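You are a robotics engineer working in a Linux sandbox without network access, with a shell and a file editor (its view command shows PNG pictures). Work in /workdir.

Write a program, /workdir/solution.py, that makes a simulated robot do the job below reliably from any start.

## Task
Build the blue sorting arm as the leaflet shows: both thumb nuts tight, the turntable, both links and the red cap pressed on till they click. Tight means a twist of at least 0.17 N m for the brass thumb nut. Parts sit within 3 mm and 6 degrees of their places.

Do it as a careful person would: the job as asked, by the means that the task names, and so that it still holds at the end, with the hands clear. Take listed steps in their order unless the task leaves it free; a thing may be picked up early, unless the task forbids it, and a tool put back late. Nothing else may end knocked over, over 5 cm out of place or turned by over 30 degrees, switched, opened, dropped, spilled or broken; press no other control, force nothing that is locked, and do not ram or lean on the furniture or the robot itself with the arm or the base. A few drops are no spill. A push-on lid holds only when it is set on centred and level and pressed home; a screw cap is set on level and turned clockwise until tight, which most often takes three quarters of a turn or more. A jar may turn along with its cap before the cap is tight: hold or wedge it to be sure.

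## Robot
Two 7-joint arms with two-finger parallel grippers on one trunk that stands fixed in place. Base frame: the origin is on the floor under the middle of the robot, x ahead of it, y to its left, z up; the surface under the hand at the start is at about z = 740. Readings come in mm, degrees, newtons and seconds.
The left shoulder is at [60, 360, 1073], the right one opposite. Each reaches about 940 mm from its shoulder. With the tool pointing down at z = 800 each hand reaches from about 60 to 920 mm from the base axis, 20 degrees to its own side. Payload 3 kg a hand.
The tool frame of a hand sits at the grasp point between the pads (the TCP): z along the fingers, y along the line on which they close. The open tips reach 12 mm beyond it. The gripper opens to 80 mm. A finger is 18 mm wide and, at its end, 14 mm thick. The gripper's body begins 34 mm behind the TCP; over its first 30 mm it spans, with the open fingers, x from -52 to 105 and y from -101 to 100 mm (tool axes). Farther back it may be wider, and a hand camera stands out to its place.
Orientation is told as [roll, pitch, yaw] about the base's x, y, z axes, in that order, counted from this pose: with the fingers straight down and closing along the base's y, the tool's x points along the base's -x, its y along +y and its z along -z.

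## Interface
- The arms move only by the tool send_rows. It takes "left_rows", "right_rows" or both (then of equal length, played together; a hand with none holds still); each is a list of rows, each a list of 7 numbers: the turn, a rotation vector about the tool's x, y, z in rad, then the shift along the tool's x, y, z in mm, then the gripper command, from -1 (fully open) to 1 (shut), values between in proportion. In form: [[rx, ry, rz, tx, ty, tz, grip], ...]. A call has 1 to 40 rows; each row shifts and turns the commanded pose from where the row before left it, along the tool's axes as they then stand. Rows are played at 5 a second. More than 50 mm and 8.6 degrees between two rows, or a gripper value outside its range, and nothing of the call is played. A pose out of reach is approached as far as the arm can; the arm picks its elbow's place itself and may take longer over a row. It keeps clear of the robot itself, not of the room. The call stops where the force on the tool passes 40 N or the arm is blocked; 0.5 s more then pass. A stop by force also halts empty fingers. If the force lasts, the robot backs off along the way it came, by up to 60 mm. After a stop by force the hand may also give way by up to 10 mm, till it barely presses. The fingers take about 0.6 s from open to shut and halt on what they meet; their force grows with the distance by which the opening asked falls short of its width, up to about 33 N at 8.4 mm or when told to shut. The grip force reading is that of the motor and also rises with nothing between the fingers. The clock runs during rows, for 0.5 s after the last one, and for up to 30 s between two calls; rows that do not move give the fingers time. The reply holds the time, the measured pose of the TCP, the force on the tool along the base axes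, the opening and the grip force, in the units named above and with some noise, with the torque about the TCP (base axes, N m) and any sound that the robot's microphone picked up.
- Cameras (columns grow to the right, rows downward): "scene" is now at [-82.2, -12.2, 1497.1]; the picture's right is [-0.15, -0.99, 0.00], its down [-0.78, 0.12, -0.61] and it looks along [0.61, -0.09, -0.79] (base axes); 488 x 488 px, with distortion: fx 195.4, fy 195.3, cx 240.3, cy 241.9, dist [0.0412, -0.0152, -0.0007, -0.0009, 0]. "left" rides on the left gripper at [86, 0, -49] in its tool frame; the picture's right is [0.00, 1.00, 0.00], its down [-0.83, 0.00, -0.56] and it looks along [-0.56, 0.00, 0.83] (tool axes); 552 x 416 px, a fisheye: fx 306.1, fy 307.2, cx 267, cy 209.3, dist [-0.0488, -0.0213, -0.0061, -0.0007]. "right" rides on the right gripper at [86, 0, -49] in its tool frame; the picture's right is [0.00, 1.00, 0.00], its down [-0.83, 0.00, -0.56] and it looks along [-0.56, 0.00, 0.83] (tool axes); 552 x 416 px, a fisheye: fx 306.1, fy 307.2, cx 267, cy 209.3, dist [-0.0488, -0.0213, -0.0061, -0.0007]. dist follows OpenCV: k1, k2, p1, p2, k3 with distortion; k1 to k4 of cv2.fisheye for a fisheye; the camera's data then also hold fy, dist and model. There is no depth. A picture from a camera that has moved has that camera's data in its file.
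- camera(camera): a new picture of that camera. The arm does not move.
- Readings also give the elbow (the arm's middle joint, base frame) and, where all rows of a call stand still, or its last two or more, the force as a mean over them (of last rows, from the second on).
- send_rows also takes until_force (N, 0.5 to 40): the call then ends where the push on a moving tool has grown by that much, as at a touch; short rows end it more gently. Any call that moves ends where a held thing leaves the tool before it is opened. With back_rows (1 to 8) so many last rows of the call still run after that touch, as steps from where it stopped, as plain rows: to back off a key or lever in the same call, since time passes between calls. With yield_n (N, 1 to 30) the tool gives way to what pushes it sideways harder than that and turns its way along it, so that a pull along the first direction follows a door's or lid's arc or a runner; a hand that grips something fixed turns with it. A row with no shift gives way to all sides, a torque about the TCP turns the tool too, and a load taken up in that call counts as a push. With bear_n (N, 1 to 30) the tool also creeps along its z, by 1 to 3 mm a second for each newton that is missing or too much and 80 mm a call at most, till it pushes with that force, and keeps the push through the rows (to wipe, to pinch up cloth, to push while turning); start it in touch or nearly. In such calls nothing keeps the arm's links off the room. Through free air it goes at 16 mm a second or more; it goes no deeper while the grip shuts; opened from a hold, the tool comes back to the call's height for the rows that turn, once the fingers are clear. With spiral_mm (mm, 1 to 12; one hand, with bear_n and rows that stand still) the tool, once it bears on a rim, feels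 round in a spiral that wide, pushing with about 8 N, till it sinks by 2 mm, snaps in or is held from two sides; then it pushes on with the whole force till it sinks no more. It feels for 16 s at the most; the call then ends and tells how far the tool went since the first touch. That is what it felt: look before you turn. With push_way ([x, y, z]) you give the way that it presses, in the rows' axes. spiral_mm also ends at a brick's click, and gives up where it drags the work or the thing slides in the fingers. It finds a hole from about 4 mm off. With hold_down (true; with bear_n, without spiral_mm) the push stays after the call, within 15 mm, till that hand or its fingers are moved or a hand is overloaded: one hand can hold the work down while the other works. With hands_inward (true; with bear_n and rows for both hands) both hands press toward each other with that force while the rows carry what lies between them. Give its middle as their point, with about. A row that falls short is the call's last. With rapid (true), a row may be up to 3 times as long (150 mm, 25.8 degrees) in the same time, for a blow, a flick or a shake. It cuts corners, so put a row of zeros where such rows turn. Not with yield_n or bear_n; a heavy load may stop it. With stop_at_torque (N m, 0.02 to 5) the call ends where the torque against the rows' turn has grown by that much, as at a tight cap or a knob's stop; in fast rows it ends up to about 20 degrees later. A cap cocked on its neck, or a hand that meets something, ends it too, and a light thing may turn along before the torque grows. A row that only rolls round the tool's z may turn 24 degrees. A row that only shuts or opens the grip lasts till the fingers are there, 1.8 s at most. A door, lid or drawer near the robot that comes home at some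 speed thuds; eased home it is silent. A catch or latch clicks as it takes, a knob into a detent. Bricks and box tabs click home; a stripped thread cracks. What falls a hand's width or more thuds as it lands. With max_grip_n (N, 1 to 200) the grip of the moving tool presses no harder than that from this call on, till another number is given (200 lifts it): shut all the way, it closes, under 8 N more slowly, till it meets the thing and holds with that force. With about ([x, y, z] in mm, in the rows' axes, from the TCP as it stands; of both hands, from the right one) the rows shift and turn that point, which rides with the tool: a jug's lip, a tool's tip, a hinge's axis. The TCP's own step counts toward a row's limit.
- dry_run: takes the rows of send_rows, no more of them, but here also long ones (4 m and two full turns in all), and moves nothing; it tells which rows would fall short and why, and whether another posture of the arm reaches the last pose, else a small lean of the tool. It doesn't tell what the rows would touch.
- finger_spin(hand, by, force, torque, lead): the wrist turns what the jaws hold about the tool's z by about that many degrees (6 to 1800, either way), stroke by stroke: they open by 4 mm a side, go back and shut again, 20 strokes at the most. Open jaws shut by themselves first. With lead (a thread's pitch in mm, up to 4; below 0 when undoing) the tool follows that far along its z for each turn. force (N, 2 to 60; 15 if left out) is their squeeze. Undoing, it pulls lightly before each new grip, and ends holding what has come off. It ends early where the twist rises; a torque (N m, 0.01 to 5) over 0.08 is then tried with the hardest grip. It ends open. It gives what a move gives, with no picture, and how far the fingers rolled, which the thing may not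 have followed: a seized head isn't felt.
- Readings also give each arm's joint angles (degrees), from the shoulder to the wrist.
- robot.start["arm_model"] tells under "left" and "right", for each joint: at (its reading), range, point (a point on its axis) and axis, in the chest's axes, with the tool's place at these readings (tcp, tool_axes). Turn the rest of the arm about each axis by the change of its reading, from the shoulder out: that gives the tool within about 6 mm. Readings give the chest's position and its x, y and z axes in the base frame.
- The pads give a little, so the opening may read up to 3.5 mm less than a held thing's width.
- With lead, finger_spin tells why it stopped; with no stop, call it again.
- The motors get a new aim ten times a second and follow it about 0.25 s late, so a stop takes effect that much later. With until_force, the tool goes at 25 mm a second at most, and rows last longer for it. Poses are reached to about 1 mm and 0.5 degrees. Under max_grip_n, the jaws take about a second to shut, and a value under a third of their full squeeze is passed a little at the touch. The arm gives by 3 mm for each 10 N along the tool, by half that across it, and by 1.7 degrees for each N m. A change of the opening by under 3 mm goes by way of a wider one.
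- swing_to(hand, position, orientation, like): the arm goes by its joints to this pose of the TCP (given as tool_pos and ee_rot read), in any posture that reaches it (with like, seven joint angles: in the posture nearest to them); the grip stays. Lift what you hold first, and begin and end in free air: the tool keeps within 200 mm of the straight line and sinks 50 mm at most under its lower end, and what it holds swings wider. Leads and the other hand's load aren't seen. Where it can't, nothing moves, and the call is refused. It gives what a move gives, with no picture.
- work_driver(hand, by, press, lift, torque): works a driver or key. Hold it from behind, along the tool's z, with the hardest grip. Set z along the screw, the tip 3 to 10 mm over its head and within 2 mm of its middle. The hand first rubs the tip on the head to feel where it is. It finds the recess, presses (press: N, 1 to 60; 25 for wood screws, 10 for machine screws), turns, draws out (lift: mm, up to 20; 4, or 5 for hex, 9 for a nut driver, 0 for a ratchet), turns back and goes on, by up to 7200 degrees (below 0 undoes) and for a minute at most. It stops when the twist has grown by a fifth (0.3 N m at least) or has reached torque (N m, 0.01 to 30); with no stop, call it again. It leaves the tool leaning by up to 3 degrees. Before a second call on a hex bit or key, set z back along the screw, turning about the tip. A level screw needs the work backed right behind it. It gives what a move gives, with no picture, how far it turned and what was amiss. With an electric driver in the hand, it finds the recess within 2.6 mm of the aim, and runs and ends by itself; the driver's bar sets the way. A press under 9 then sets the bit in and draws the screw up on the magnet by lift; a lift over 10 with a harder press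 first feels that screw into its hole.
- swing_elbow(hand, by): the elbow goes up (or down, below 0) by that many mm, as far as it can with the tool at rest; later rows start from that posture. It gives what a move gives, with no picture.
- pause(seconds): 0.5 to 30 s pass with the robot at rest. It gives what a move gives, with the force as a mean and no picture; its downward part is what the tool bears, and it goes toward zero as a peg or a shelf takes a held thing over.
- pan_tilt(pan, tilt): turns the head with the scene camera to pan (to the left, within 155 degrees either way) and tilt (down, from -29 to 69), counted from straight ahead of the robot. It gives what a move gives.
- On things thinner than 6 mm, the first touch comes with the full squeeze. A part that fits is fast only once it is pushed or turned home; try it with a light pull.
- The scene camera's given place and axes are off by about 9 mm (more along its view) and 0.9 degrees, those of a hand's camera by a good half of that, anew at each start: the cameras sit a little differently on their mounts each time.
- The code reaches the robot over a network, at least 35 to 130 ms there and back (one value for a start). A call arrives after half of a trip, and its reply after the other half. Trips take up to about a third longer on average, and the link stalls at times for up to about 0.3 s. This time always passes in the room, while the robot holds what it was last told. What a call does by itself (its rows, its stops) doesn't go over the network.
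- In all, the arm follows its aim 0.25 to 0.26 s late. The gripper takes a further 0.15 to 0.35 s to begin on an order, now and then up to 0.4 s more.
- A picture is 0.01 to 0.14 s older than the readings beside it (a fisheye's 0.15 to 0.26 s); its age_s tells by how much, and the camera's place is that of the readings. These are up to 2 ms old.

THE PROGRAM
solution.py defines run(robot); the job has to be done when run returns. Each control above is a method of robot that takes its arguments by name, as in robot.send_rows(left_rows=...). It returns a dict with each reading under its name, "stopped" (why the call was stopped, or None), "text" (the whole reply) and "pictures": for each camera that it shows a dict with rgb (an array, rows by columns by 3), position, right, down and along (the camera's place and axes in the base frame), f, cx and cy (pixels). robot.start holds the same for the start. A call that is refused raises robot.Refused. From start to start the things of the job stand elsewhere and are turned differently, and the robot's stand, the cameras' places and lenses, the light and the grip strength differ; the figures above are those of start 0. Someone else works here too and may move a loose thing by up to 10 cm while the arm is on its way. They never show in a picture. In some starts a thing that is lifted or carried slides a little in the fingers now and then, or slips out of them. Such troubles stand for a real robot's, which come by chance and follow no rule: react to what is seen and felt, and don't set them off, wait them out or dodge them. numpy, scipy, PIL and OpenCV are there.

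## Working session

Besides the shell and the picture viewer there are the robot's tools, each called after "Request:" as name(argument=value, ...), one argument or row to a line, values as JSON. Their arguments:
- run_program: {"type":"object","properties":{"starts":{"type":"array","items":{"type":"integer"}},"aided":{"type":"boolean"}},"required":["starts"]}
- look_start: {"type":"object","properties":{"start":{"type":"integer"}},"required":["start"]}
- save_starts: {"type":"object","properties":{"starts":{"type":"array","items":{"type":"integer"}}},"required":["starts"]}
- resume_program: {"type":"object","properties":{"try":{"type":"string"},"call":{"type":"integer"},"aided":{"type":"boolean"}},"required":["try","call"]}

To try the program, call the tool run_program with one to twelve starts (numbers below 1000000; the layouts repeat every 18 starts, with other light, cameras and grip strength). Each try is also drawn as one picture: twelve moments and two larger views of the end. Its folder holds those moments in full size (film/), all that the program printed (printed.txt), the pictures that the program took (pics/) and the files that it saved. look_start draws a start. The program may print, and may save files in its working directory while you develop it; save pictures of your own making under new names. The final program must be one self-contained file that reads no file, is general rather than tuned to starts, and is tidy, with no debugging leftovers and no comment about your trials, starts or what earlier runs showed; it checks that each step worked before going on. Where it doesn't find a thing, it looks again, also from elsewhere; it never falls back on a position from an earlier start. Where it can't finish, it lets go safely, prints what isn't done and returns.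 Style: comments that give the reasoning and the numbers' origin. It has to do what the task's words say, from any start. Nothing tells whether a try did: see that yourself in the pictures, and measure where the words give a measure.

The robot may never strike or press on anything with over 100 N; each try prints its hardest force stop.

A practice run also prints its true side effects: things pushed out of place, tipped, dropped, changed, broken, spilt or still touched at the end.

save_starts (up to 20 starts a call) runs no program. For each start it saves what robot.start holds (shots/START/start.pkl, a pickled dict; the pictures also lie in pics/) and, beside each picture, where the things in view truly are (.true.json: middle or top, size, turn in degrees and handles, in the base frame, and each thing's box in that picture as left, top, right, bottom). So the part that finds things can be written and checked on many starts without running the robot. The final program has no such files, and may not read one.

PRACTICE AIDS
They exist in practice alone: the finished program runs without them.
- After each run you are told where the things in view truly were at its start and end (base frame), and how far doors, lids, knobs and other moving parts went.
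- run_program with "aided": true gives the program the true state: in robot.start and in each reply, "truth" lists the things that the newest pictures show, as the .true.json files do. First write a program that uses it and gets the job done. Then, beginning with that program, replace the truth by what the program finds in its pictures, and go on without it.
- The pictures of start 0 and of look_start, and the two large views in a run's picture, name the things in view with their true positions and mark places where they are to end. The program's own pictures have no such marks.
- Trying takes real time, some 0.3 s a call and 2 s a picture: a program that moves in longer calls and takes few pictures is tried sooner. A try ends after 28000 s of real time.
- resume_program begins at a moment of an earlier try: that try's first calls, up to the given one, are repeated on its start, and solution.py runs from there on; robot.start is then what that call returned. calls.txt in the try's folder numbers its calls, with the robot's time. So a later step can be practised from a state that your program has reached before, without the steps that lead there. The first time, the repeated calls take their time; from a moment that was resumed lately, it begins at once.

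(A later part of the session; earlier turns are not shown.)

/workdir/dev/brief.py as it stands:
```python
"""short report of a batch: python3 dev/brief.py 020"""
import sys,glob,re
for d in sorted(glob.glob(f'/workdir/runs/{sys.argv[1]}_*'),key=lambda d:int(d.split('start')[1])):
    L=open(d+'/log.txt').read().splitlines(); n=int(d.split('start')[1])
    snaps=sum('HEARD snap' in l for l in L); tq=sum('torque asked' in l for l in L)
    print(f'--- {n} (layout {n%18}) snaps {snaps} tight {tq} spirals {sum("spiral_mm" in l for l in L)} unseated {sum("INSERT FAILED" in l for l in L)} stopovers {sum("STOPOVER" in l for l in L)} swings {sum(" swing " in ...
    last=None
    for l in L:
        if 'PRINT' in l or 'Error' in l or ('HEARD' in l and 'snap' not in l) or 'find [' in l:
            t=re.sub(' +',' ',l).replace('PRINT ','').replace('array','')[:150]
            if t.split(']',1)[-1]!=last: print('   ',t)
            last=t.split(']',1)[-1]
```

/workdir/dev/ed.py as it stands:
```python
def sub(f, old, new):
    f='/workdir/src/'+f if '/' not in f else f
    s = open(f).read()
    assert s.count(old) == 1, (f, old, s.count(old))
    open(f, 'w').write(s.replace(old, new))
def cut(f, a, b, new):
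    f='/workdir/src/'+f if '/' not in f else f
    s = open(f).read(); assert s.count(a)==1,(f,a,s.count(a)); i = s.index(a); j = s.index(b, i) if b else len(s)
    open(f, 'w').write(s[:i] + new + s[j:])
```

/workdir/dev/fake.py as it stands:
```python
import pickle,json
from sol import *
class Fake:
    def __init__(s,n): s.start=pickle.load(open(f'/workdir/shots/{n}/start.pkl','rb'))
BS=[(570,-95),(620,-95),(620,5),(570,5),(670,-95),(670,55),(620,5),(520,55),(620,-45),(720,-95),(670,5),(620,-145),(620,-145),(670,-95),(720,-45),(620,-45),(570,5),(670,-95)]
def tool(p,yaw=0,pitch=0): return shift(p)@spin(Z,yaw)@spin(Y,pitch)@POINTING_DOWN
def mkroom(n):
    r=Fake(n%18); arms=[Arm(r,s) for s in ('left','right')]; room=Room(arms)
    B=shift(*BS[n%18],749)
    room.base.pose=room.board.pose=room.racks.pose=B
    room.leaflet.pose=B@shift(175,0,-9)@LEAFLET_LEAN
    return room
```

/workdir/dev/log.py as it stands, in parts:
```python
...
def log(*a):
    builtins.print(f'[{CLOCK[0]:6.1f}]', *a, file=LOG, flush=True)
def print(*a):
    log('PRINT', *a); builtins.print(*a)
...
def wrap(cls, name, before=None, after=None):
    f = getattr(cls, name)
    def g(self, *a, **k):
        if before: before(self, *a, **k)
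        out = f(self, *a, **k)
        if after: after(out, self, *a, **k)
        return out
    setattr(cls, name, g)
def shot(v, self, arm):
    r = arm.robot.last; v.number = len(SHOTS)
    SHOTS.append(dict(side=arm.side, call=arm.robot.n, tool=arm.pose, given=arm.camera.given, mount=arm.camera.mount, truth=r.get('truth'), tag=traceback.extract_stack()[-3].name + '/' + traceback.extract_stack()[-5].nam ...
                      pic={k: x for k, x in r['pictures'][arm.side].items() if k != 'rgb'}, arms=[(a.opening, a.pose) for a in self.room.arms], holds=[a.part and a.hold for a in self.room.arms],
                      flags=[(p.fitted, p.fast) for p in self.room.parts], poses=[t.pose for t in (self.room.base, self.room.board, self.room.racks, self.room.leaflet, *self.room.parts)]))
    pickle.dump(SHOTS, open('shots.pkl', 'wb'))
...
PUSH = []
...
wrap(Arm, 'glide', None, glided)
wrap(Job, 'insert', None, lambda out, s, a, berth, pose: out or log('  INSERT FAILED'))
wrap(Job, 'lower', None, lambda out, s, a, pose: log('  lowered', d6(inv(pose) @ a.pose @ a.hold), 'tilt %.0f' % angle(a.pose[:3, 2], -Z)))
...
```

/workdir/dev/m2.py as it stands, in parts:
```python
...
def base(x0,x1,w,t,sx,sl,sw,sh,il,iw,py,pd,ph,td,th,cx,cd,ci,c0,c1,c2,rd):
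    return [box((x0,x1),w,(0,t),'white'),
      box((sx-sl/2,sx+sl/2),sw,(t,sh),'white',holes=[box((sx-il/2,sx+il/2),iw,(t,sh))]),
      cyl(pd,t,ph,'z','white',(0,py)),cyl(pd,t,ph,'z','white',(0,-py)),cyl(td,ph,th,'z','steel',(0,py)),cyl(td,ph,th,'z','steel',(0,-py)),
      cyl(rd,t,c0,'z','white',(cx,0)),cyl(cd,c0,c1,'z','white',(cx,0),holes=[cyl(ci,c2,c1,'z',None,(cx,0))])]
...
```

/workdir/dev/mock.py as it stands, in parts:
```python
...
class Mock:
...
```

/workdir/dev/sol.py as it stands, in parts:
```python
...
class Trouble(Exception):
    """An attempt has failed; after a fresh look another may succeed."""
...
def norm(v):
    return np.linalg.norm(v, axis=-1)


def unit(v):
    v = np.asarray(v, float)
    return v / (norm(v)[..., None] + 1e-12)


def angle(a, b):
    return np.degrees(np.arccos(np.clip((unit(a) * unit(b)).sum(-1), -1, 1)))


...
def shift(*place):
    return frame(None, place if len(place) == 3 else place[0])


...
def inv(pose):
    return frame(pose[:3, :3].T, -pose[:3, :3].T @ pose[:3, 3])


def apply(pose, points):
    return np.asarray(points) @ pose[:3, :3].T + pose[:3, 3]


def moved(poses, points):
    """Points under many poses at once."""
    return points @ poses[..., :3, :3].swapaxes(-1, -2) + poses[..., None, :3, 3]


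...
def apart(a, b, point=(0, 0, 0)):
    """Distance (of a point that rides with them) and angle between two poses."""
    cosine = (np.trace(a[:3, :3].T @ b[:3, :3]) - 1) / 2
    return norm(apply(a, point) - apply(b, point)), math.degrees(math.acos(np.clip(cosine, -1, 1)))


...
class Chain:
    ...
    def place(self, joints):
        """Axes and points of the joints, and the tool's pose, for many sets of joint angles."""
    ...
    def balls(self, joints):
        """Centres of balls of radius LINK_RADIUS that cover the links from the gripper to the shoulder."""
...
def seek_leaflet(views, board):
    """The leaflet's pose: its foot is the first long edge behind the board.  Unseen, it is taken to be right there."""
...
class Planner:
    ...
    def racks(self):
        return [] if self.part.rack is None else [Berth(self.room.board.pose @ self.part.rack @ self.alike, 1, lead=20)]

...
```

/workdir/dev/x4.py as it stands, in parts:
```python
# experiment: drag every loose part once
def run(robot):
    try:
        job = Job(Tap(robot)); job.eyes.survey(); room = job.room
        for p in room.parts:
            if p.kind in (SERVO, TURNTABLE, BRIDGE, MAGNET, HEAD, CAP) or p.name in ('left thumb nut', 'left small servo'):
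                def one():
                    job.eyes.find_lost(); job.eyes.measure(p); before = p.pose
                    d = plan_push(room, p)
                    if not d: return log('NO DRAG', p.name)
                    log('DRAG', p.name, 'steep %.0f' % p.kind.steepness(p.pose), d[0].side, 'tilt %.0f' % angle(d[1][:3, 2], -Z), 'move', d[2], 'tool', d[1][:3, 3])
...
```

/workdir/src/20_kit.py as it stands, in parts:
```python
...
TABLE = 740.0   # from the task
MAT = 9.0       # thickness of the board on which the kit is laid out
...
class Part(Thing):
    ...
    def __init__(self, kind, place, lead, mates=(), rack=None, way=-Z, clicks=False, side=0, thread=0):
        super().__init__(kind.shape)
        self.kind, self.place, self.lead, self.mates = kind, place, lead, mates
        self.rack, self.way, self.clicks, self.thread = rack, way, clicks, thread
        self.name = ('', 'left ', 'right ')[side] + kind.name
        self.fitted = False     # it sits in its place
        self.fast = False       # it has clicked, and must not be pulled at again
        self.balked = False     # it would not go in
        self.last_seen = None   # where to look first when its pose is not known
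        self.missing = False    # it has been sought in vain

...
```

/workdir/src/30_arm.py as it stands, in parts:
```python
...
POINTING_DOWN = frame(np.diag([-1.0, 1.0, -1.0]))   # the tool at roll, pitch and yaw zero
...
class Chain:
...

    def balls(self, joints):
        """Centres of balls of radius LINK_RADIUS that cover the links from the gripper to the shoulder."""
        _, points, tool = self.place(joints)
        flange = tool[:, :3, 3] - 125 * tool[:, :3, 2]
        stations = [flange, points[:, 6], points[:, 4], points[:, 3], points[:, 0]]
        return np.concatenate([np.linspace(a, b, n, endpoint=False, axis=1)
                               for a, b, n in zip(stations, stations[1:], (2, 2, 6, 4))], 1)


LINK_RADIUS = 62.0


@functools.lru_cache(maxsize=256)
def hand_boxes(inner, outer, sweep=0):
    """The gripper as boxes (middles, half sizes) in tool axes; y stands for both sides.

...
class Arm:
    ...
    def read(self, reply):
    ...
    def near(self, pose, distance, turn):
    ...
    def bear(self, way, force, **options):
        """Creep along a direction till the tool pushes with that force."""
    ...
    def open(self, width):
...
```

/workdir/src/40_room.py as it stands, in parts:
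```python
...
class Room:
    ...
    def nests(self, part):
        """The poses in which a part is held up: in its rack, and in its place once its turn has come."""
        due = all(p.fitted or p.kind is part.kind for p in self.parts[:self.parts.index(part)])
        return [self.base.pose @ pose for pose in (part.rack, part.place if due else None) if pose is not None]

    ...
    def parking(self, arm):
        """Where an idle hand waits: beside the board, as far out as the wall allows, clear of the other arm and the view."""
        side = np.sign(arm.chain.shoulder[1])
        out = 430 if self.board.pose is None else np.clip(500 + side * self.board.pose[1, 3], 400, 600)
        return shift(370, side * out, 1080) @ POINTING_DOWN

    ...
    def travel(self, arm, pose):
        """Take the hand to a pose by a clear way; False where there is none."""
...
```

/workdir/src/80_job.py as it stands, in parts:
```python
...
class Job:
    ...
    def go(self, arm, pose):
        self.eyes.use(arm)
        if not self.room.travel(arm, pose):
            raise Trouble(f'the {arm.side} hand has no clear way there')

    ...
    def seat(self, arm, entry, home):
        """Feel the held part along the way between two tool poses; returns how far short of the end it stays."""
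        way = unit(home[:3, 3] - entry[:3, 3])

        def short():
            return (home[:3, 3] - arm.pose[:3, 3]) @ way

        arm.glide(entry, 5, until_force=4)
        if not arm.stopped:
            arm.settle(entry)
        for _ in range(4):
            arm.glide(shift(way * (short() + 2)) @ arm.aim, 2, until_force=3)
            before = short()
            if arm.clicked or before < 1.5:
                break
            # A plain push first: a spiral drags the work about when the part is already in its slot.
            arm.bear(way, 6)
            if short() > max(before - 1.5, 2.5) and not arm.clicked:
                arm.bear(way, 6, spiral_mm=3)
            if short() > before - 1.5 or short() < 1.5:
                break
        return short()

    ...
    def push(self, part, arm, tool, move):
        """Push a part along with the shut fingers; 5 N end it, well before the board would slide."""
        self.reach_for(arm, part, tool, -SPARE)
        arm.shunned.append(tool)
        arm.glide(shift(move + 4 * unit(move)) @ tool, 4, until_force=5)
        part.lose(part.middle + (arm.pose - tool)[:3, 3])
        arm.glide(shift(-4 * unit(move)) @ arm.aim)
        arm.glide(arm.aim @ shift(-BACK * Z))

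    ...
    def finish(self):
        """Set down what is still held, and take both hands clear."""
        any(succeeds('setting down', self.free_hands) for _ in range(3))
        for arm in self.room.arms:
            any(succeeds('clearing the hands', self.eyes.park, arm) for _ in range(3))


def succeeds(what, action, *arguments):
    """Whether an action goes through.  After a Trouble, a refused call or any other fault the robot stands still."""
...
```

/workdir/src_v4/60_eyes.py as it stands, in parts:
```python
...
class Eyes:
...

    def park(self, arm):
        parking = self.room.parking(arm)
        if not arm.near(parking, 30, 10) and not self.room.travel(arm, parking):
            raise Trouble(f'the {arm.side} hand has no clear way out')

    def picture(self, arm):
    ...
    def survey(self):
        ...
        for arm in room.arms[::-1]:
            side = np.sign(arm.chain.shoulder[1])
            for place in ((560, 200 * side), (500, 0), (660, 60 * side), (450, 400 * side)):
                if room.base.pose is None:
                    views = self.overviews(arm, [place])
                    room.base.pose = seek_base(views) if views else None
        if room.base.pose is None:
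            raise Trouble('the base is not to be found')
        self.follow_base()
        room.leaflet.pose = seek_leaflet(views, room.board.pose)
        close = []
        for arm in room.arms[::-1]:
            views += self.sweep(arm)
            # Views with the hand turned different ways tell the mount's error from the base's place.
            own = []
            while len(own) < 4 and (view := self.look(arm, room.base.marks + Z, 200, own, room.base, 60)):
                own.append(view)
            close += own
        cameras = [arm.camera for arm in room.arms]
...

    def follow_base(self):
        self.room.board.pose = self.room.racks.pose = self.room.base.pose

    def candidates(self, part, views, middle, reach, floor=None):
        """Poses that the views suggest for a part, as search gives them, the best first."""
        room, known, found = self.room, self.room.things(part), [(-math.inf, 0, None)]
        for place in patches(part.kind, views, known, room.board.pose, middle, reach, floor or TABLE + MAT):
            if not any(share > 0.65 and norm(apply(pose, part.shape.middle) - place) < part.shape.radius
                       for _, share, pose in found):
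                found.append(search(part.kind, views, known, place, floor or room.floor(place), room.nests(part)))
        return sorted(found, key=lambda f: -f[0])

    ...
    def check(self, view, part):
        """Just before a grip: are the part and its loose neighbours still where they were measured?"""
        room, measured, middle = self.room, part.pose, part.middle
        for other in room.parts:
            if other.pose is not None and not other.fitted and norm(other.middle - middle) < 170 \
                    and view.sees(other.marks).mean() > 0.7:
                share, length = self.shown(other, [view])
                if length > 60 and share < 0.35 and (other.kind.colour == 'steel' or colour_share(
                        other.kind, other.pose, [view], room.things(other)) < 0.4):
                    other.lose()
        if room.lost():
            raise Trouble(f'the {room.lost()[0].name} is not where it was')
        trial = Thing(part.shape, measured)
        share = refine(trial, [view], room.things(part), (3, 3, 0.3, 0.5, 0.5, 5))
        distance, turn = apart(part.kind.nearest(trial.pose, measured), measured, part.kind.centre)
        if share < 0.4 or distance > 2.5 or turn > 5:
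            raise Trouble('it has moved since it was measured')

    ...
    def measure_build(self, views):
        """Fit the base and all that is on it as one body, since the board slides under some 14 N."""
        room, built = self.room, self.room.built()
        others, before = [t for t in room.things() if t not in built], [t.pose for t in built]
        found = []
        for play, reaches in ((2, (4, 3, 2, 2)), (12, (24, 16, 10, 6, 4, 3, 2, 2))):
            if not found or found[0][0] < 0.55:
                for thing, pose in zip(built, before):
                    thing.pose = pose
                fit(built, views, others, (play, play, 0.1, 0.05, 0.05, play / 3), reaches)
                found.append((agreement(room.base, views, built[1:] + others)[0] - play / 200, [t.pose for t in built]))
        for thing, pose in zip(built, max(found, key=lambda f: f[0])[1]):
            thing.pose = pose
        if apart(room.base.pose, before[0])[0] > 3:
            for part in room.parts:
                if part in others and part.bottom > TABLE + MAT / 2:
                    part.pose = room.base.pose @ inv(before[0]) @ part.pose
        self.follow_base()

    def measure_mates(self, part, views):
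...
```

```bash
cd /workdir/dev; export OMP_NUM_THREADS=1 OPENBLAS_NUM_THREADS=1; cat p1.py | head -60; python3 - <<'E'
from mock import *
r=Mock(0)
for k,a in r.arms.items():
    c=a.chain
    ax,pt,tool=c.place(a.joints[None])
    print(k,np.degrees(a.joints))
    print(apply(inv(tool[0]),pt[0])); 
    np.set_printoptions(precision=2)
    print(ax[0]@tool[0][:3,:3]); np.set_printoptions(precision=0)
    print(apply(inv(tool[0]),c.balls(a.joints[None])[0]))
E
```

```text
"""plan every part of every layout from the true poses"""
from fake import *
import sys,time,glob
KIND={'large servo':SERVO,'blue bridge':BRIDGE,'round electromagnet':MAGNET,'wooden magnet head':HEAD,'blue forearm':FOREARM,'brass thumb nut':NUT,'blue turntable':TURNTABLE,'red end cap':CAP}
def truth(n):
    T={}
    for f in glob.glob(f'/workdir/shots/{n}/pics/*.true.json'):
        d=json.load(open(f))
        for t in (d['things'] if isinstance(d,dict) else d): T[(t['name'],tuple(np.round(np.array(t['centre'])/6)))]=t
    return list(T.values())
def setup(n):
    room=mkroom(n); B=room.base.pose
    for p in room.parts:
        if p.rack is not None: p.pose=B@p.rack
    done=set()
    for t in truth(n):
        k=KIND.get(t['name'])
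        if not k: continue
        ps=[p for p in room.parts if p.kind is k and id(p) not in done]
        if not ps or (k is NUT and any(id(p) in done and p.kind is k and norm(p.middle-t['centre'])<8 for p in room.parts)): continue
        p=ps[0]; done.add(id(p))
        if k is FOREARM and t['tilt']==0: continue
        yaw=t['yaw'] if 'yaw' in t else t['turn']
        if k is FOREARM: pose=spin(Z,yaw+90)@k.rests[0]
        else:
            pose=spin(Z,yaw+90)
            if t['tilt']>80: pose=pose@spin(X,t['tilt'])
            elif t['tilt']:
                l=apply(inv(B),t['centre'])-BOARD.middle; out=np.array([np.sign(l[0]),0,0]) if abs(l[0])-165>abs(l[1])-340 else np.array([0,np.sign(l[1]),0])
                pose=spin(np.cross(Z,out),t['tilt'])@pose
        p.pose=shift(t['centre']-apply(pose,k.shape.middle))@pose
        if t['tilt'] in (0,180) or t['tilt']>80 or k is FOREARM: p.pose=shift(0,0,room.floor(p.middle)-p.bottom)@p.pose
        p.pose=k.rolled(p.pose)
    return room
left [ 35. -12.   8. 133.   2.  58.  42.]
[[ 349.  324.  -12.]
 [ 349.  324.  -12.]
 [ 401.  360. -322.]
 [ 342.  306. -338.]
 [  66.   58. -207.]
 [  66.   58. -207.]
 [   0.    0. -100.]]
[[ 0.    0.    1.  ]
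 [-0.57  0.82 -0.  ]
 [-0.16 -0.11  0.98]
 [-0.67  0.74 -0.03]
 [ 0.64  0.56 -0.52]
 [-0.66  0.75 -0.  ]
 [-0.   -0.   -1.  ]]
[[  -0.    0. -125.]
 [  -0.    0. -112.]
 [   0.    0. -100.]
 [  33.   29. -154.]
 [  66.   58. -207.]
 [ 112.   99. -229.]
 [ 158.  141. -251.]
 [ 204.  182. -272.]
 [ 250.  223. -294.]
 [ 296.  264. -316.]
 [ 342.  306. -338.]
 [ 343.  310. -256.]
 [ 345.  315. -175.]
 [ 347.  320.  -93.]]
right [ -7. -37.  -1. 155.  -1.  62.  -8.]
[[ 338.   52.  -11.]
 [ 338.   52.  -11.]
 [ 527.   76. -263.]
 [ 462.   65. -312.]
 [  87.   12. -207.]
 [  87.   12. -207.]
 [  -0.    0. -100.]]
[[ 0.   -0.   -1.  ]
 [-0.13  0.99 -0.  ]
 [ 0.6   0.08 -0.8 ]
 [-0.14  0.99 -0.01]
 [-0.88 -0.12  0.46]
 [-0.14  0.99  0.  ]
 [-0.   -0.    1.  ]]
[[   0.    0. -125.]
 [  -0.    0. -113.]
 [  -0.    0. -100.]
 [  44.    6. -154.]
 [  87.   12. -207.]
 [ 150.   21. -225.]
 [ 212.   30. -242.]
 [ 274.   39. -260.]
 [ 337.   48. -277.]
 [ 399.   57. -295.]
 [ 462.   65. -312.]
 [ 431.   62. -237.]
 [ 400.   58. -162.]
 [ 369.   55.  -86.]]
```

```bash
cd /workdir; python3 dev/brief.py 033; grep -n -B6 -A6 "stopped on its way" runs/033_start64/log.txt | cut -c1-220 | head -60
```

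```text
--- 54 (layout 0) snaps 4 tight 2 spirals 2 unseated 0 stopovers 0 swings 8 lag 0 [1393.3] end, cpu 165 pictures 123
    [1393.3] The sorting arm is built.
--- 55 (layout 1) snaps 4 tight 2 spirals 1 unseated 0 stopovers 0 swings 9 lag 0 [1360.9] end, cpu 146 pictures 124
    [ 602.7] left thumb nut: it did not come tight
    [1360.9] The sorting arm is built.
--- 56 (layout 2) snaps 4 tight 2 spirals 2 unseated 0 stopovers 0 swings 2 lag 0 [1281.2] end, cpu 145 pictures 124
    [1001.4] left link: it has moved since it was measured
    [1281.2] The sorting arm is built.
--- 57 (layout 3) snaps 4 tight 2 spirals 2 unseated 0 stopovers 0 swings 1 lag 0 [1359.3] end, cpu 175 pictures 130
    [ 427.4] right thumb nut: it is not to be seen
    [ 427.4] find [('right thumb nut', ([409.2, 8.1, 755.8]))]
    [1359.3] The sorting arm is built.
--- 58 (layout 4) snaps 2 tight 2 spirals 2 unseated 0 stopovers 0 swings 4 lag 3 [1219.3] end, cpu 157 pictures 124
    [ 227.1] left thumb nut: the right hand has no clear way there
    [1123.5] left link: the right hand has no clear way out
    [1161.2] left link: it has moved since it was measured
    [1219.3] left link: the right hand has no clear way out
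    [1219.3] clearing the hands: the right hand has no clear way out
    [1219.3] Not done: left link, electromagnet, wooden head, forearm, red cap
--- 59 (layout 5) snaps 4 tight 2 spirals 1 unseated 0 stopovers 1 swings 3 lag 0 [1428.0] end, cpu 148 pictures 125
    [1428.0] The sorting arm is built.
--- 61 (layout 7) snaps 4 tight 2 spirals 2 unseated 0 stopovers 1 swings 9 lag 0 [1483.8] end, cpu 171 pictures 135
    [ 483.3] right thumb nut: the right hand has no clear way there
    [1372.6] red cap: the red cap is not where it was
    [1372.6] find [('red cap', ([ 306.9, -245.9, 745.8]))]
    [1483.8] The sorting arm is built.
--- 63 (layout 9) snaps 1 tight 2 spirals 1 unseated 0 stopovers 1 swings 4 lag 2 [1265.6] end, cpu 277 pictures 149
    [ 133.6] large servo: it slipped out of the fingers
    [ 133.6] find [('large servo', ([688.7, -46.9, 850.6]))]
    [ 942.8] left side plate: it slipped out of the fingers
    [ 942.8] find [('left side plate', ([727.7, -21.8, 905.5]))]
    [ 985.7] left side plate: there is no grip on it
    [ 985.7] find [('left side plate', ([761.9, 91.9, 762.3]))]
    [1010.2] left side plate: there is no grip on it
    [1010.2] find [('left side plate', ([761.8, 91.3, 761.8]))]
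    [1036.7] left side plate: there is no grip on it
    [1036.7] find [('left side plate', ([761.8, 91.3, 761.8]))]
    [1063.4] left side plate: there is no grip on it
    [1063.4] find [('left side plate', ([761.8, 91.2, 761.8]))]
    [1087.4] left side plate: there is no grip on it
    [1087.4] find [('left side plate', ([761.5, 91.7, 762.9]))]
    [1116.2] left side plate: there is no grip on it
    [1116.2] find [('left side plate', ([761.6, 91.1, 762. ]))]
    [1144.6] left side plate: there is no grip on it
    [1144.6] find [('left side plate', ([761.8, 91.2, 762. ]))]
    [1171.9] left side plate: there is no grip on it
    [1171.9] find [('left side plate', ([761.8, 91.4, 761.7]))]
    [1199.7] left side plate: there is no grip on it
    [1199.7] find [('left side plate', ([761.8, 91.2, 761.6]))]
    [1226.3] left side plate: there is no grip on it
    [1226.3] find [('left side plate', ([761.6, 90.9, 761.9]))]
    [1258.8] left side plate: there is no grip on it
    [1265.6] Not done: left side plate, right small servo, left small servo, bridge, right link, left link, electromagnet, wooden head, forearm, red cap
--- 64 (layout 10) snaps 4 tight 2 spirals 2 unseated 2 stopovers 4 swings 3 lag 1 [1578.1] end, cpu 192 pictures 147
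    [1314.3] red cap: the red cap is not where it was
    [1314.3] find [('red cap', ([ 823.1, -173.3, 748.2]))]
    [1399.8] red cap: the right hand was stopped on its way (stopped in row 21 (right hand): the arm was blocked; the commanded pose is now the measured o
    [1578.1] The sorting arm is built.
--- 67 (layout 13) snaps 4 tight 2 spirals 2 unseated 1 stopovers 0 swings 8 lag 0 [1419.4] end, cpu 165 pictures 131
    [ 805.6] right small servo: the right small servo is not where it was
    [ 805.6] find [('right small servo', ([649.4, 117.4, 763.2]))]
    [1419.4] The sorting arm is built.
--- 68 (layout 14) snaps 4 tight 2 spirals 4 unseated 0 stopovers 0 swings 5 lag 0 [1422.7] end, cpu 190 pictures 137
    [ 104.4] large servo: the right hand has no clear way there
    [ 744.4] right side plate: the left side plate is not where it was
    [ 744.4] find [('left side plate', ([766.6, 262. , 778.3]))]
    [1040.8] right link: the left link is not where it was
    [1040.8] find [('left link', ([786.5, 148.1, 791.5]))]
    [1422.7] The sorting arm is built.
--- 70 (layout 16) snaps 4 tight 2 spirals 3 unseated 1 stopovers 0 swings 6 lag 0 [1415.9] end, cpu 148 pictures 126
    [1415.9] The sorting arm is built.
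183-[1381.2]   lowered [ 0.1  0.5  1.2 -0.1  0.1  0.2] tilt 1
184-[1385.8] == red cap #685
185-[1389.7]   measure v131 red cap True 0.59 [ 753.  -398.   754.3 -180.     2.7  167.5] err [-0.7 -0.1  0.9] tilt 177/179 yaw 168/165
186-[1389.7]   take right w 16.0 tcp [-6.   0.  -3.3] tilt 45 yaw -100 cost 7.8 STOPOVER [ 750.7 -396.2  748.7] steep 90
187-[1399.8]       #693 {} [ 747.  -436.1  798.9] F [-0.4  0.3  0.4] o 23.5 stopped in row 21 (right hand): the arm was blocked  
188-[1399.8]       lag right 23 [ 8.5 11.9] [-16.  50.   1.  87.  51.  58.  40.]
189:[1399.8] PRINT red cap: the right hand was stopped on its way (stopped in row 21 (right hand): the arm was blocked; the commanded pose is now the measured one)
190-[1399.8] == red cap #693
191-[1404.2]   measure v133 red cap True 0.62 [ 753.5 -397.7  754.5 -180.     0.5  121.4] err [-0.5  0.2  1.2] tilt 180/179 yaw 121/165
192-[1404.2]   take right w 16.0 tcp [-6.   0.  -3.3] tilt 45 yaw -148 cost 7.6 STOPOVER [ 750.7 -396.2  748.7] steep 90
193-[1422.9]   taken o 15.3 miss [-0.7 -0.   0.1  0.   0.4 -0. ]
194-[1428.0]   hold v135 [0.89, 0.9]  change [-0.3  0.  -0.1  0.1 -1.1  0.1] err [-1.1 -0.1  0.5] tilt 113/114 yaw 180/-23
195-[1432.5]       #712 {'until_force': 3} [ 750.  -396.1  759. ] F [-0.6 -0.2 -0.6] o 15.3 stopped in row 6 (right hand): touch  
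```

```bash
cd /workdir; cp -r src src_v5; cd dev; python3 - <<'E'
from ed import *
# 3. balls
cut('30_arm.py','    def balls(self, joints):','LINK_RADIUS = 62.0','''    def balls(self, joints):
        """Centres of balls of radius LINK_RADIUS that cover the links from the gripper to the shoulder.

        The last joint's housing goes on to 290 mm behind the TCP, and the forearm bulges out beside the wrist.
        """
        axes, points, tool = self.place(joints)
        wrist, elbow, shoulder = points[:, 4], points[:, 3], points[:, 0]
        bulge = wrist - 68 * np.sign(self.shoulder[1]) * axes[:, 5]
        return np.concatenate([moved(tool, np.outer((-112, -180, -245), Z)),
                               np.stack([bulge, bulge + 90 * unit(elbow - wrist)], 1),
                               np.linspace(wrist, elbow, 6, endpoint=False, axis=1),
                               np.linspace(elbow, shoulder, 4, endpoint=False, axis=1)], 1)


''')
# 1. parking
sub('40_room.py','np.clip(500 + side','np.clip(480 + side')
sub('40_room.py','''        return [self.base.pose @ pose for pose in (part.rack, part.place if due else None) if pose is not None]''',
'''        return [self.board.pose @ part.rack] * (part.rack is not None) + [self.base.pose @ part.place] * due''') if 0 else None
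sub('40_room.py','''        return [self.base.pose @ pose for pose in (part.rack, part.place if due else None) if pose is not None]''',
'''        holders = (self.board, part.rack), (self.base, part.place if due else None)
        return [holder.pose @ pose for holder, pose in holders if pose is not None]''')
s=open('/workdir/src/40_room.py').read()
s+='''
    def reach(self, arm, pose):
        """Travel to a pose; where no way is clear, by way of an easy posture high over the arm's own side."""
        side = np.sign(arm.chain.shoulder[1])
        hubs = [shift(x, side * y, z) @ POINTING_DOWN for x, y, z in ((450, 200, 1060), (400, 330, 1130), (520, 60, 1000))]
        return self.travel(arm, pose) or any(self.travel(arm, hub) and self.travel(arm, pose) for hub in hubs)
'''
open('/workdir/src/40_room.py','w').write(s)
sub('60_eyes.py','''        if not arm.near(parking, 30, 10) and not self.room.travel(arm, parking):
            raise Trouble(f'the {arm.side} hand has no clear way out')
''','''        return arm.near(parking, 30, 10) or self.room.reach(arm, parking)
''')
sub('60_eyes.py','''    def park(self, arm):
''','''    def park(self, arm):
        """Take a hand out of the way.  One that has no way out can stay, since the other arm keeps clear of it."""
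''')
sub('80_job.py','if not self.room.travel(arm, pose):','if not self.room.reach(arm, pose):')
# 4. board stays
sub('60_eyes.py','''        """Fit the base and all that is on it as one body, since the board slides under some 14 N."""''','''        """Fit the base and all that is on it as one body, since it slides on the board under some 14 N."""''')
sub('60_eyes.py','''        if apart(room.base.pose, before[0])[0] > 3:
            for part in room.parts:
                if part in others and part.bottom > TABLE + MAT / 2:
                    part.pose = room.base.pose @ inv(before[0]) @ part.pose
        self.follow_base()
''','')
sub('60_eyes.py','''        self.follow_base()
        room.leaflet.pose = seek_leaflet(views, room.board.pose)
        close = []''','''        self.lay_out(views)
        close = []''')
sub('60_eyes.py','''        self.follow_base()
        room.leaflet.pose = seek_leaflet(views, room.board.pose)
        self.build_views''','''        self.lay_out(views)
        self.build_views''')
cut('60_eyes.py','    def follow_base(self):','    def candidates','''    def lay_out(self, views):
        """The base, as it stands at first, tells where the board and its racks are."""
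        room = self.room
        room.board.pose = room.racks.pose = room.base.pose
        room.leaflet.pose = seek_leaflet(views, room.board.pose)

''')
sub('80_job.py','well before the board would slide','well before the base would slide')
# 2. check
sub('60_eyes.py','''        if share < 0.4 or distance > 2.5 or turn > 5:
            raise Trouble('it has moved since it was measured')''','''        # This one picture may mislead: it is overruled when the part is measured at the same place again.
        doubted, part.doubted = part.doubted, middle
        if (share < 0.4 or distance > 2.5 or turn > 5) and (doubted is None or norm(doubted - middle) > 2):
            raise Trouble('it has moved since it was measured')
        part.doubted = None''')
sub('20_kit.py','''        self.last_seen = None ''','''        self.doubted = None     # where it was measured, if a last look before the grip did not agree
        self.last_seen = None ''')
# 5. seat
sub('80_job.py','''            arm.bear(way, 6)
            if short() > max''','''            arm.bear(way, 6)
            if -arm.force @ way < 3 and short() > 1.5 and not arm.clicked:   # the push has not built up yet
                arm.bear(way, 6)
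            if short() > max''')
sub('80_job.py','''            any(succeeds('clearing the hands', self.eyes.park, arm) for _ in range(3))
''','''            any(succeeds('clearing the hands', self.go, arm, self.room.parking(arm)) for _ in range(3))
''')
sub('/workdir/dev/log.py','arms=[(a.opening, a.pose) for a in self.room.arms],','arms=[(a.opening, a.pose) for a in self.room.arms], joints=[a.joints for a in self.room.arms],')
sub('/workdir/dev/log.py',"wrap(Job, 'insert',","wrap(Job, 'push', lambda s, p, a, tool, move: log('  PUSH', p.name, a.side, 'tilt %.0f' % angle(tool[:3, 2], -Z), 'tool', tool[:3, 3], 'move', move))\nwrap(Job, 'insert',")
E
cd ..; grep -n "bear_n" runs/033_*/log.txt | cut -c1-170 | head -70
```

```text
runs/033_start54/log.txt:20:[ 133.1]       #76 {'bear_n': 6} [579.1 -94.8 801.8] F [-1.6  0.4 -0.4] o 19.4   
runs/033_start54/log.txt:22:[ 136.0]       #78 {'bear_n': 6} [579.7 -94.8 791.2] F [-6.8  1.2  3.4] o 19.4   
runs/033_start54/log.txt:32:[ 181.7]       #108 {'bear_n': 6} [569.9 -97.3 824.2] F [-0.6 -0.6  5.1] o 35.2   
runs/033_start54/log.txt:33:[ 184.9]       #109 {'bear_n': 6, 'spiral_mm': 3} [569.4 -95.8 812.4] F [-0.2 -0.4  0.5] o 35.2 stopped in row 4 (left hand): it sank and bear
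runs/033_start54/log.txt:35:[ 187.7]       #111 {'bear_n': 6} [569.3 -95.8 806.8] F [-0.6  0.6  2.1] o 35.2   
runs/033_start54/log.txt:45:[ 236.5]       #143 {'bear_n': 6} [ 569.7 -151.6  817.6] F [0.1 2.9 0.7] o 22.5   
runs/033_start54/log.txt:59:[ 464.5]       #193 {'bear_n': 6} [569.7 -40.5 825.5] F [-2.6 -4.2  5.9] o 22.1   
runs/033_start54/log.txt:74:[ 693.8]       #245 {'bear_n': 6} [568.4 -94.6 821.4] F [-1.2  0.1  5.2] o 55.6   
runs/033_start54/log.txt:75:[ 696.9]       #246 {'bear_n': 6, 'spiral_mm': 3} [568.4 -95.3 811.8] F [0.  0.2 1.4] o 55.6 stopped in row 4 (left hand): it sank and bears a
runs/033_start54/log.txt:113:[ 916.5]       #385 {'bear_n': 6} [569.6 -78.9 851.3] F [-0.1 -2.6  0.5] o 12.4   
runs/033_start54/log.txt:156:[1190.7]       #562 {'bear_n': 6} [459.  -93.8 843. ] F [-2.8  1.9  7.7] o 4.8   
runs/033_start54/log.txt:185:[1364.8]       #659 {'bear_n': 8} [458.8 -94.8 880.8] F [-1.3 -1.   7.7] o 15.0   
runs/033_start54/log.txt:186:[1366.2]       #660 {'bear_n': 13} [459.4 -95.1 880.1] F [-2.2 -0.6 13. ] o 15.0  HEARD snap 
runs/033_start55/log.txt:20:[ 124.8]       #75 {'bear_n': 6} [630.7 -94.6 794.6] F [-0.1  0.1  0.2] o 19.7   
runs/033_start55/log.txt:31:[ 171.8]       #107 {'bear_n': 6} [ 619.3 -117.1  818.4] F [-1.2  0.7  6.1] o 35.2   
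runs/033_start55/log.txt:32:[ 175.7]       #108 {'bear_n': 6, 'spiral_mm': 3} [ 620.1 -115.6  804.9] F [0.2 0.4 1.1] o 35.2 stopped in row 4 (left hand): it sank and bear
runs/033_start55/log.txt:34:[ 178.3]       #110 {'bear_n': 6} [ 620.4 -115.5  802. ] F [-2.8  2.2  5.3] o 35.2   
runs/033_start55/log.txt:59:[ 460.1]       #205 {'bear_n': 6} [620.1 -40.6 818.7] F [ 0.   0.2 -0.6] o 24.2   
runs/033_start55/log.txt:155:[1173.6]       #592 {'bear_n': 6} [508.2 -95.3 844. ] F [2.9 0.5 0.7] o 4.6   
runs/033_start55/log.txt:188:[1336.3]       #704 {'bear_n': 8} [509.5 -96.2 880. ] F [0.4 0.4 8.5] o 14.6   
runs/033_start55/log.txt:189:[1337.6]       #705 {'bear_n': 13} [509.7 -95.8 878.7] F [-1.8  1.4 13.3] o 14.6  HEARD snap 
runs/033_start56/log.txt:19:[ 137.0]       #78 {'bear_n': 6} [631.1   6.  801.4] F [-0.4 -0.3  1.6] o 19.5   
runs/033_start56/log.txt:30:[ 185.7]       #111 {'bear_n': 6} [620.2   4.3 810.4] F [-1.6  1.9  6.6] o 35.5   
runs/033_start56/log.txt:31:[ 194.3]       #112 {'bear_n': 6, 'spiral_mm': 3} [620.3   4.6 807.1] F [-0.9 -0.6  1.4] o 35.5 stopped in row 4 (left hand): it sank and bear
runs/033_start56/log.txt:42:[ 235.9]       #142 {'bear_n': 6} [620.2  61.3 817.7] F [-6.   4.6  9. ] o 22.9   
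runs/033_start56/log.txt:56:[ 451.5]       #191 {'bear_n': 6} [619.9 -50.5 822.1] F [-1.1  4.3  2.7] o 22.5   
runs/033_start56/log.txt:70:[ 678.0]       #242 {'bear_n': 6} [618.8 -28.7 819.5] F [-3.3 -3.2  6.4] o 54.9  HEARD snap 
runs/033_start56/log.txt:99:[ 827.9]       #336 {'bear_n': 6} [618.7  -8.5 852.6] F [ 0.3 -2.3  1.6] o 12.4   
runs/033_start56/log.txt:110:[ 872.1]       #366 {'bear_n': 6} [618.8  17.3 843.5] F [-1.3  1.5  6.7] o 13.1   
runs/033_start56/log.txt:152:[1107.3]       #526 {'bear_n': 6} [508.8   4.1 851.2] F [-1.3  4.3  6.2] o 4.5   
runs/033_start56/log.txt:153:[1109.7]       #527 {'bear_n': 6, 'spiral_mm': 3} [508.1   5.1 845.3] F [1.2 0.5 1.1] o 4.5 stopped in row 4 (left hand): it sank and bears a
runs/033_start56/log.txt:172:[1210.4]       #592 {'bear_n': 6} [577.1   4.4 892.1] F [-0.9 -0.5  4.5] o 27.5   
runs/033_start56/log.txt:183:[1253.5]       #623 {'bear_n': 8} [509.6   5.5 880.9] F [-0.2 -0.7  7. ] o 15.5   
runs/033_start56/log.txt:184:[1254.9]       #624 {'bear_n': 13} [509.7   5.4 880. ] F [ 0.  -0.8 14.2] o 15.5  HEARD snap 
runs/033_start57/log.txt:20:[ 136.5]       #81 {'bear_n': 6} [581.3   5.9 801.1] F [-1.1 -0.9  5.5] o 19.3   
runs/033_start57/log.txt:21:[ 140.9]       #82 {'bear_n': 6, 'spiral_mm': 3} [579.7   5.7 788.4] F [-0.6 -0.6  0.6] o 19.3 stopped in row 4 (right hand): it sank and bear
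runs/033_start57/log.txt:40:[ 238.9]       #149 {'bear_n': 6} [569.5  60.3 822.7] F [-2.1 -0.8  4.9] o 23.9   
runs/033_start57/log.txt:41:[ 241.0]       #150 {'bear_n': 6, 'spiral_mm': 3} [569.4  60.8 816.5] F [ 0.2  0.1 -0.3] o 22.6 stopped in row 4 (left hand): it sank and bear
runs/033_start57/log.txt:61:[ 495.9]       #220 {'bear_n': 6} [569.1 -48.9 818.4] F [-1.1  4.3  5.8] o 22.8   
runs/033_start57/log.txt:76:[ 733.5]       #274 {'bear_n': 8} [567.8   4.3 811.2] F [0.9 1.1 8.6] o 55.5  HEARD snap 
runs/033_start57/log.txt:95:[ 819.4]       #341 {'bear_n': 6} [567.6  37.1 844.6] F [-1.4 -0.3  0.3] o 47.5   
runs/033_start57/log.txt:156:[1158.0]       #572 {'bear_n': 6} [458.2   4.5 845.3] F [-0.3  3.2  2. ] o 4.7   
runs/033_start57/log.txt:187:[1332.7]       #675 {'bear_n': 8} [458.1   5.2 878.1] F [ 0.4 -1.2  7.6] o 15.0   
runs/033_start57/log.txt:188:[1334.1]       #676 {'bear_n': 13} [459.1   5.2 877.4] F [-1.4 -1.  12.3] o 15.0  HEARD snap 
runs/033_start58/log.txt:23:[ 153.5]       #103 {'bear_n': 6} [677.8 -96.3 800.5] F [-2.9  1.4  0.3] o 19.3   
runs/033_start58/log.txt:34:[ 198.8]       #138 {'bear_n': 6} [670.6 -95.3 810.3] F [-3.   2.3  8.1] o 35.7   
runs/033_start58/log.txt:35:[ 204.1]       #139 {'bear_n': 6, 'spiral_mm': 3} [669.2 -94.6 807.2] F [1.8 0.2 1.4] o 35.7 stopped in row 4 (left hand): it sank and bears a
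runs/033_start58/log.txt:49:[ 274.3]       #189 {'bear_n': 6} [669.1 -36.5 830.5] F [-2.2  1.6  8. ] o 22.6   
runs/033_start58/log.txt:50:[ 277.1]       #190 {'bear_n': 6, 'spiral_mm': 3} [668.3 -35.2 824.1] F [-1.2  0.8  1.3] o 22.6 stopped in row 4 (left hand): it sank and bear
runs/033_start58/log.txt:65:[ 512.1]       #246 {'bear_n': 6} [ 672.8 -145.   819.2] F [ 0.7 -2.9  2.9] o 22.3   
runs/033_start58/log.txt:89:[ 786.4]       #331 {'bear_n': 6} [ 668.6 -130.6  848.4] F [-0.4  0.1  2.1] o 47.4   
runs/033_start58/log.txt:99:[ 862.5]       #380 {'bear_n': 6} [669.7 -63.5 843.9] F [-2.9  1.2  2.1] o 47.9   
runs/033_start58/log.txt:110:[ 914.0]       #416 {'bear_n': 6} [ 669.3 -112.7  875.8] F [0.  1.  0.1] o 12.6   
runs/033_start59/log.txt:25:[ 178.9]       #107 {'bear_n': 6} [679.7  55.1 790.7] F [2.8 0.3 0.7] o 19.3   
runs/033_start59/log.txt:37:[ 230.1]       #143 {'bear_n': 6} [670.4  54.1 806.2] F [-0.5 -1.1  3.6] o 35.4   
runs/033_start59/log.txt:47:[ 277.5]       #173 {'bear_n': 6} [670.1 110.7 824.4] F [0.9 2.9 5.6] o 22.4   
runs/033_start59/log.txt:84:[ 801.1]       #329 {'bear_n': 6} [668.3  19.5 845.7] F [-1.8  3.   4.8] o 47.2   
runs/033_start59/log.txt:192:[1400.5]       #736 {'bear_n': 6} [558.4  52.6 886.3] F [-0.7 -0.9  5.5] o 15.1   
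runs/033_start59/log.txt:193:[1402.7]       #737 {'bear_n': 6, 'spiral_mm': 3} [559.3  53.7 879.4] F [ 1.5 -0.1  0.8] o 15.1 stopped in row 4 (right hand): it sank and be
runs/033_start61/log.txt:28:[ 166.6]       #99 {'bear_n': 6} [528.8  55.3 802.9] F [-0.9 -1.7  4.1] o 19.6   
runs/033_start61/log.txt:29:[ 171.0]       #100 {'bear_n': 6, 'spiral_mm': 3} [529.5  55.4 789.8] F [ 0.2 -0.5  0.8] o 19.6 stopped in row 4 (left hand): it sank and bear
runs/033_start61/log.txt:39:[ 221.6]       #133 {'bear_n': 6} [519.4  55.4 806.7] F [ 0.3 -1.6  6.2] o 35.4   
runs/033_start61/log.txt:92:[ 807.9]       #320 {'bear_n': 6} [519.5  25.2 855.3] F [-0.7  0.   0.1] o 47.4   
runs/033_start61/log.txt:163:[1225.3]       #579 {'bear_n': 6} [407.6  56.4 852.6] F [-0.4  4.1  1.3] o 4.7   
runs/033_start61/log.txt:199:[1450.7]       #718 {'bear_n': 6} [405.3  54.3 885.3] F [0.1 0.6 6.9] o 15.2   
runs/033_start61/log.txt:200:[1456.1]       #719 {'bear_n': 6, 'spiral_mm': 3} [407.6  53.8 879.5] F [0.4 0.3 1.2] o 15.2 stopped in row 4 (left hand): it sank and bears 
runs/033_start61/log.txt:202:[1457.6]       #720 {'bear_n': 8} [408.3  53.2 879. ] F [0.1 2.  7.4] o 15.2   
runs/033_start61/log.txt:203:[1459.0]       #721 {'bear_n': 13} [408.5  53.3 878.3] F [-1.9  2.8 14.3] o 15.2  HEARD snap 
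runs/033_start63/log.txt:38:[ 267.0]       #146 {'bear_n': 6} [730.  -95.4 802.4] F [-0.9 -0.2  5.5] o 19.7   
runs/033_start63/log.txt:39:[ 270.2]       #147 {'bear_n': 6, 'spiral_mm': 3} [730.4 -94.9 789.2] F [0.6 0.5 2. ] o 19.7 stopped in row 4 (right hand): it sank and bears 
```

```bash
cd /workdir/dev; python3 - <<'E'
from ed import *
sub('60_eyes.py','''        return arm.near(parking, 30, 10) or self.room.reach(arm, parking)
''','''        if not arm.near(parking, 30, 10) and not self.room.travel_anyhow(arm, parking):
            print(f'the {arm.side} hand has no clear way out')
''')
sub('40_room.py','def reach(self, arm, pose):','def travel_anyhow(self, arm, pose):')
sub('80_job.py','self.room.reach(arm, pose)','self.room.travel_anyhow(arm, pose)')
sub('80_job.py','self.go, arm, self.room.parking(arm))','self.eyes.park, arm)')
E
cd ..; ./build.sh dev/log.py dev/x4.py; cd dev; export OMP_NUM_THREADS=1 OPENBLAS_NUM_THREADS=1; (python3 mock.py 0 2 4 6 8 10 12 14 16 > /tmp/m0.txt 2>&1 &) ; python3 mock.py 1 3 5 7 9 11 13 15 17 > /tmp/m1.txt 2>&1; sleep 20; cat /tmp/m0.txt /tmp/m1.txt
```

```text
layout 0 left [] t 730 calls 463 pics 118 swings 9 q3 48 cpu 33
layout 2 left [] t 698 calls 450 pics 118 swings 6 q3 45 cpu 29
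layout 4 left [] t 728 calls 452 pics 118 swings 7 q3 44 cpu 28
layout 6 left [] t 705 calls 444 pics 118 swings 4 q3 48 cpu 33
layout 8 left [] t 680 calls 448 pics 118 swings 8 q3 43 cpu 24
    red cap the right hand has no clear way there
layout 10 left [] t 771 calls 488 pics 128 swings 4 q3 42 cpu 55
layout 12 left [] t 742 calls 468 pics 118 swings 8 q3 38 cpu 32
layout 14 left [] t 698 calls 447 pics 118 swings 6 q3 48 cpu 36
layout 16 left [] t 756 calls 479 pics 122 swings 11 q3 48 cpu 42
layout 1 left [] t 758 calls 468 pics 118 swings 8 q3 44 cpu 35
layout 3 left [] t 721 calls 458 pics 118 swings 7 q3 47 cpu 30
layout 5 left [] t 700 calls 451 pics 122 swings 2 q3 48 cpu 41
layout 7 left [] t 760 calls 482 pics 126 swings 4 q3 44 cpu 61
layout 9 left [] t 732 calls 461 pics 118 swings 8 q3 43 cpu 39
layout 11 left [] t 760 calls 467 pics 118 swings 8 q3 40 cpu 29
layout 13 left [] t 703 calls 451 pics 118 swings 7 q3 48 cpu 30
layout 15 left [] t 683 calls 448 pics 118 swings 9 q3 48 cpu 32
layout 17 left [] t 695 calls 460 pics 118 swings 10 q3 48 cpu 35
```

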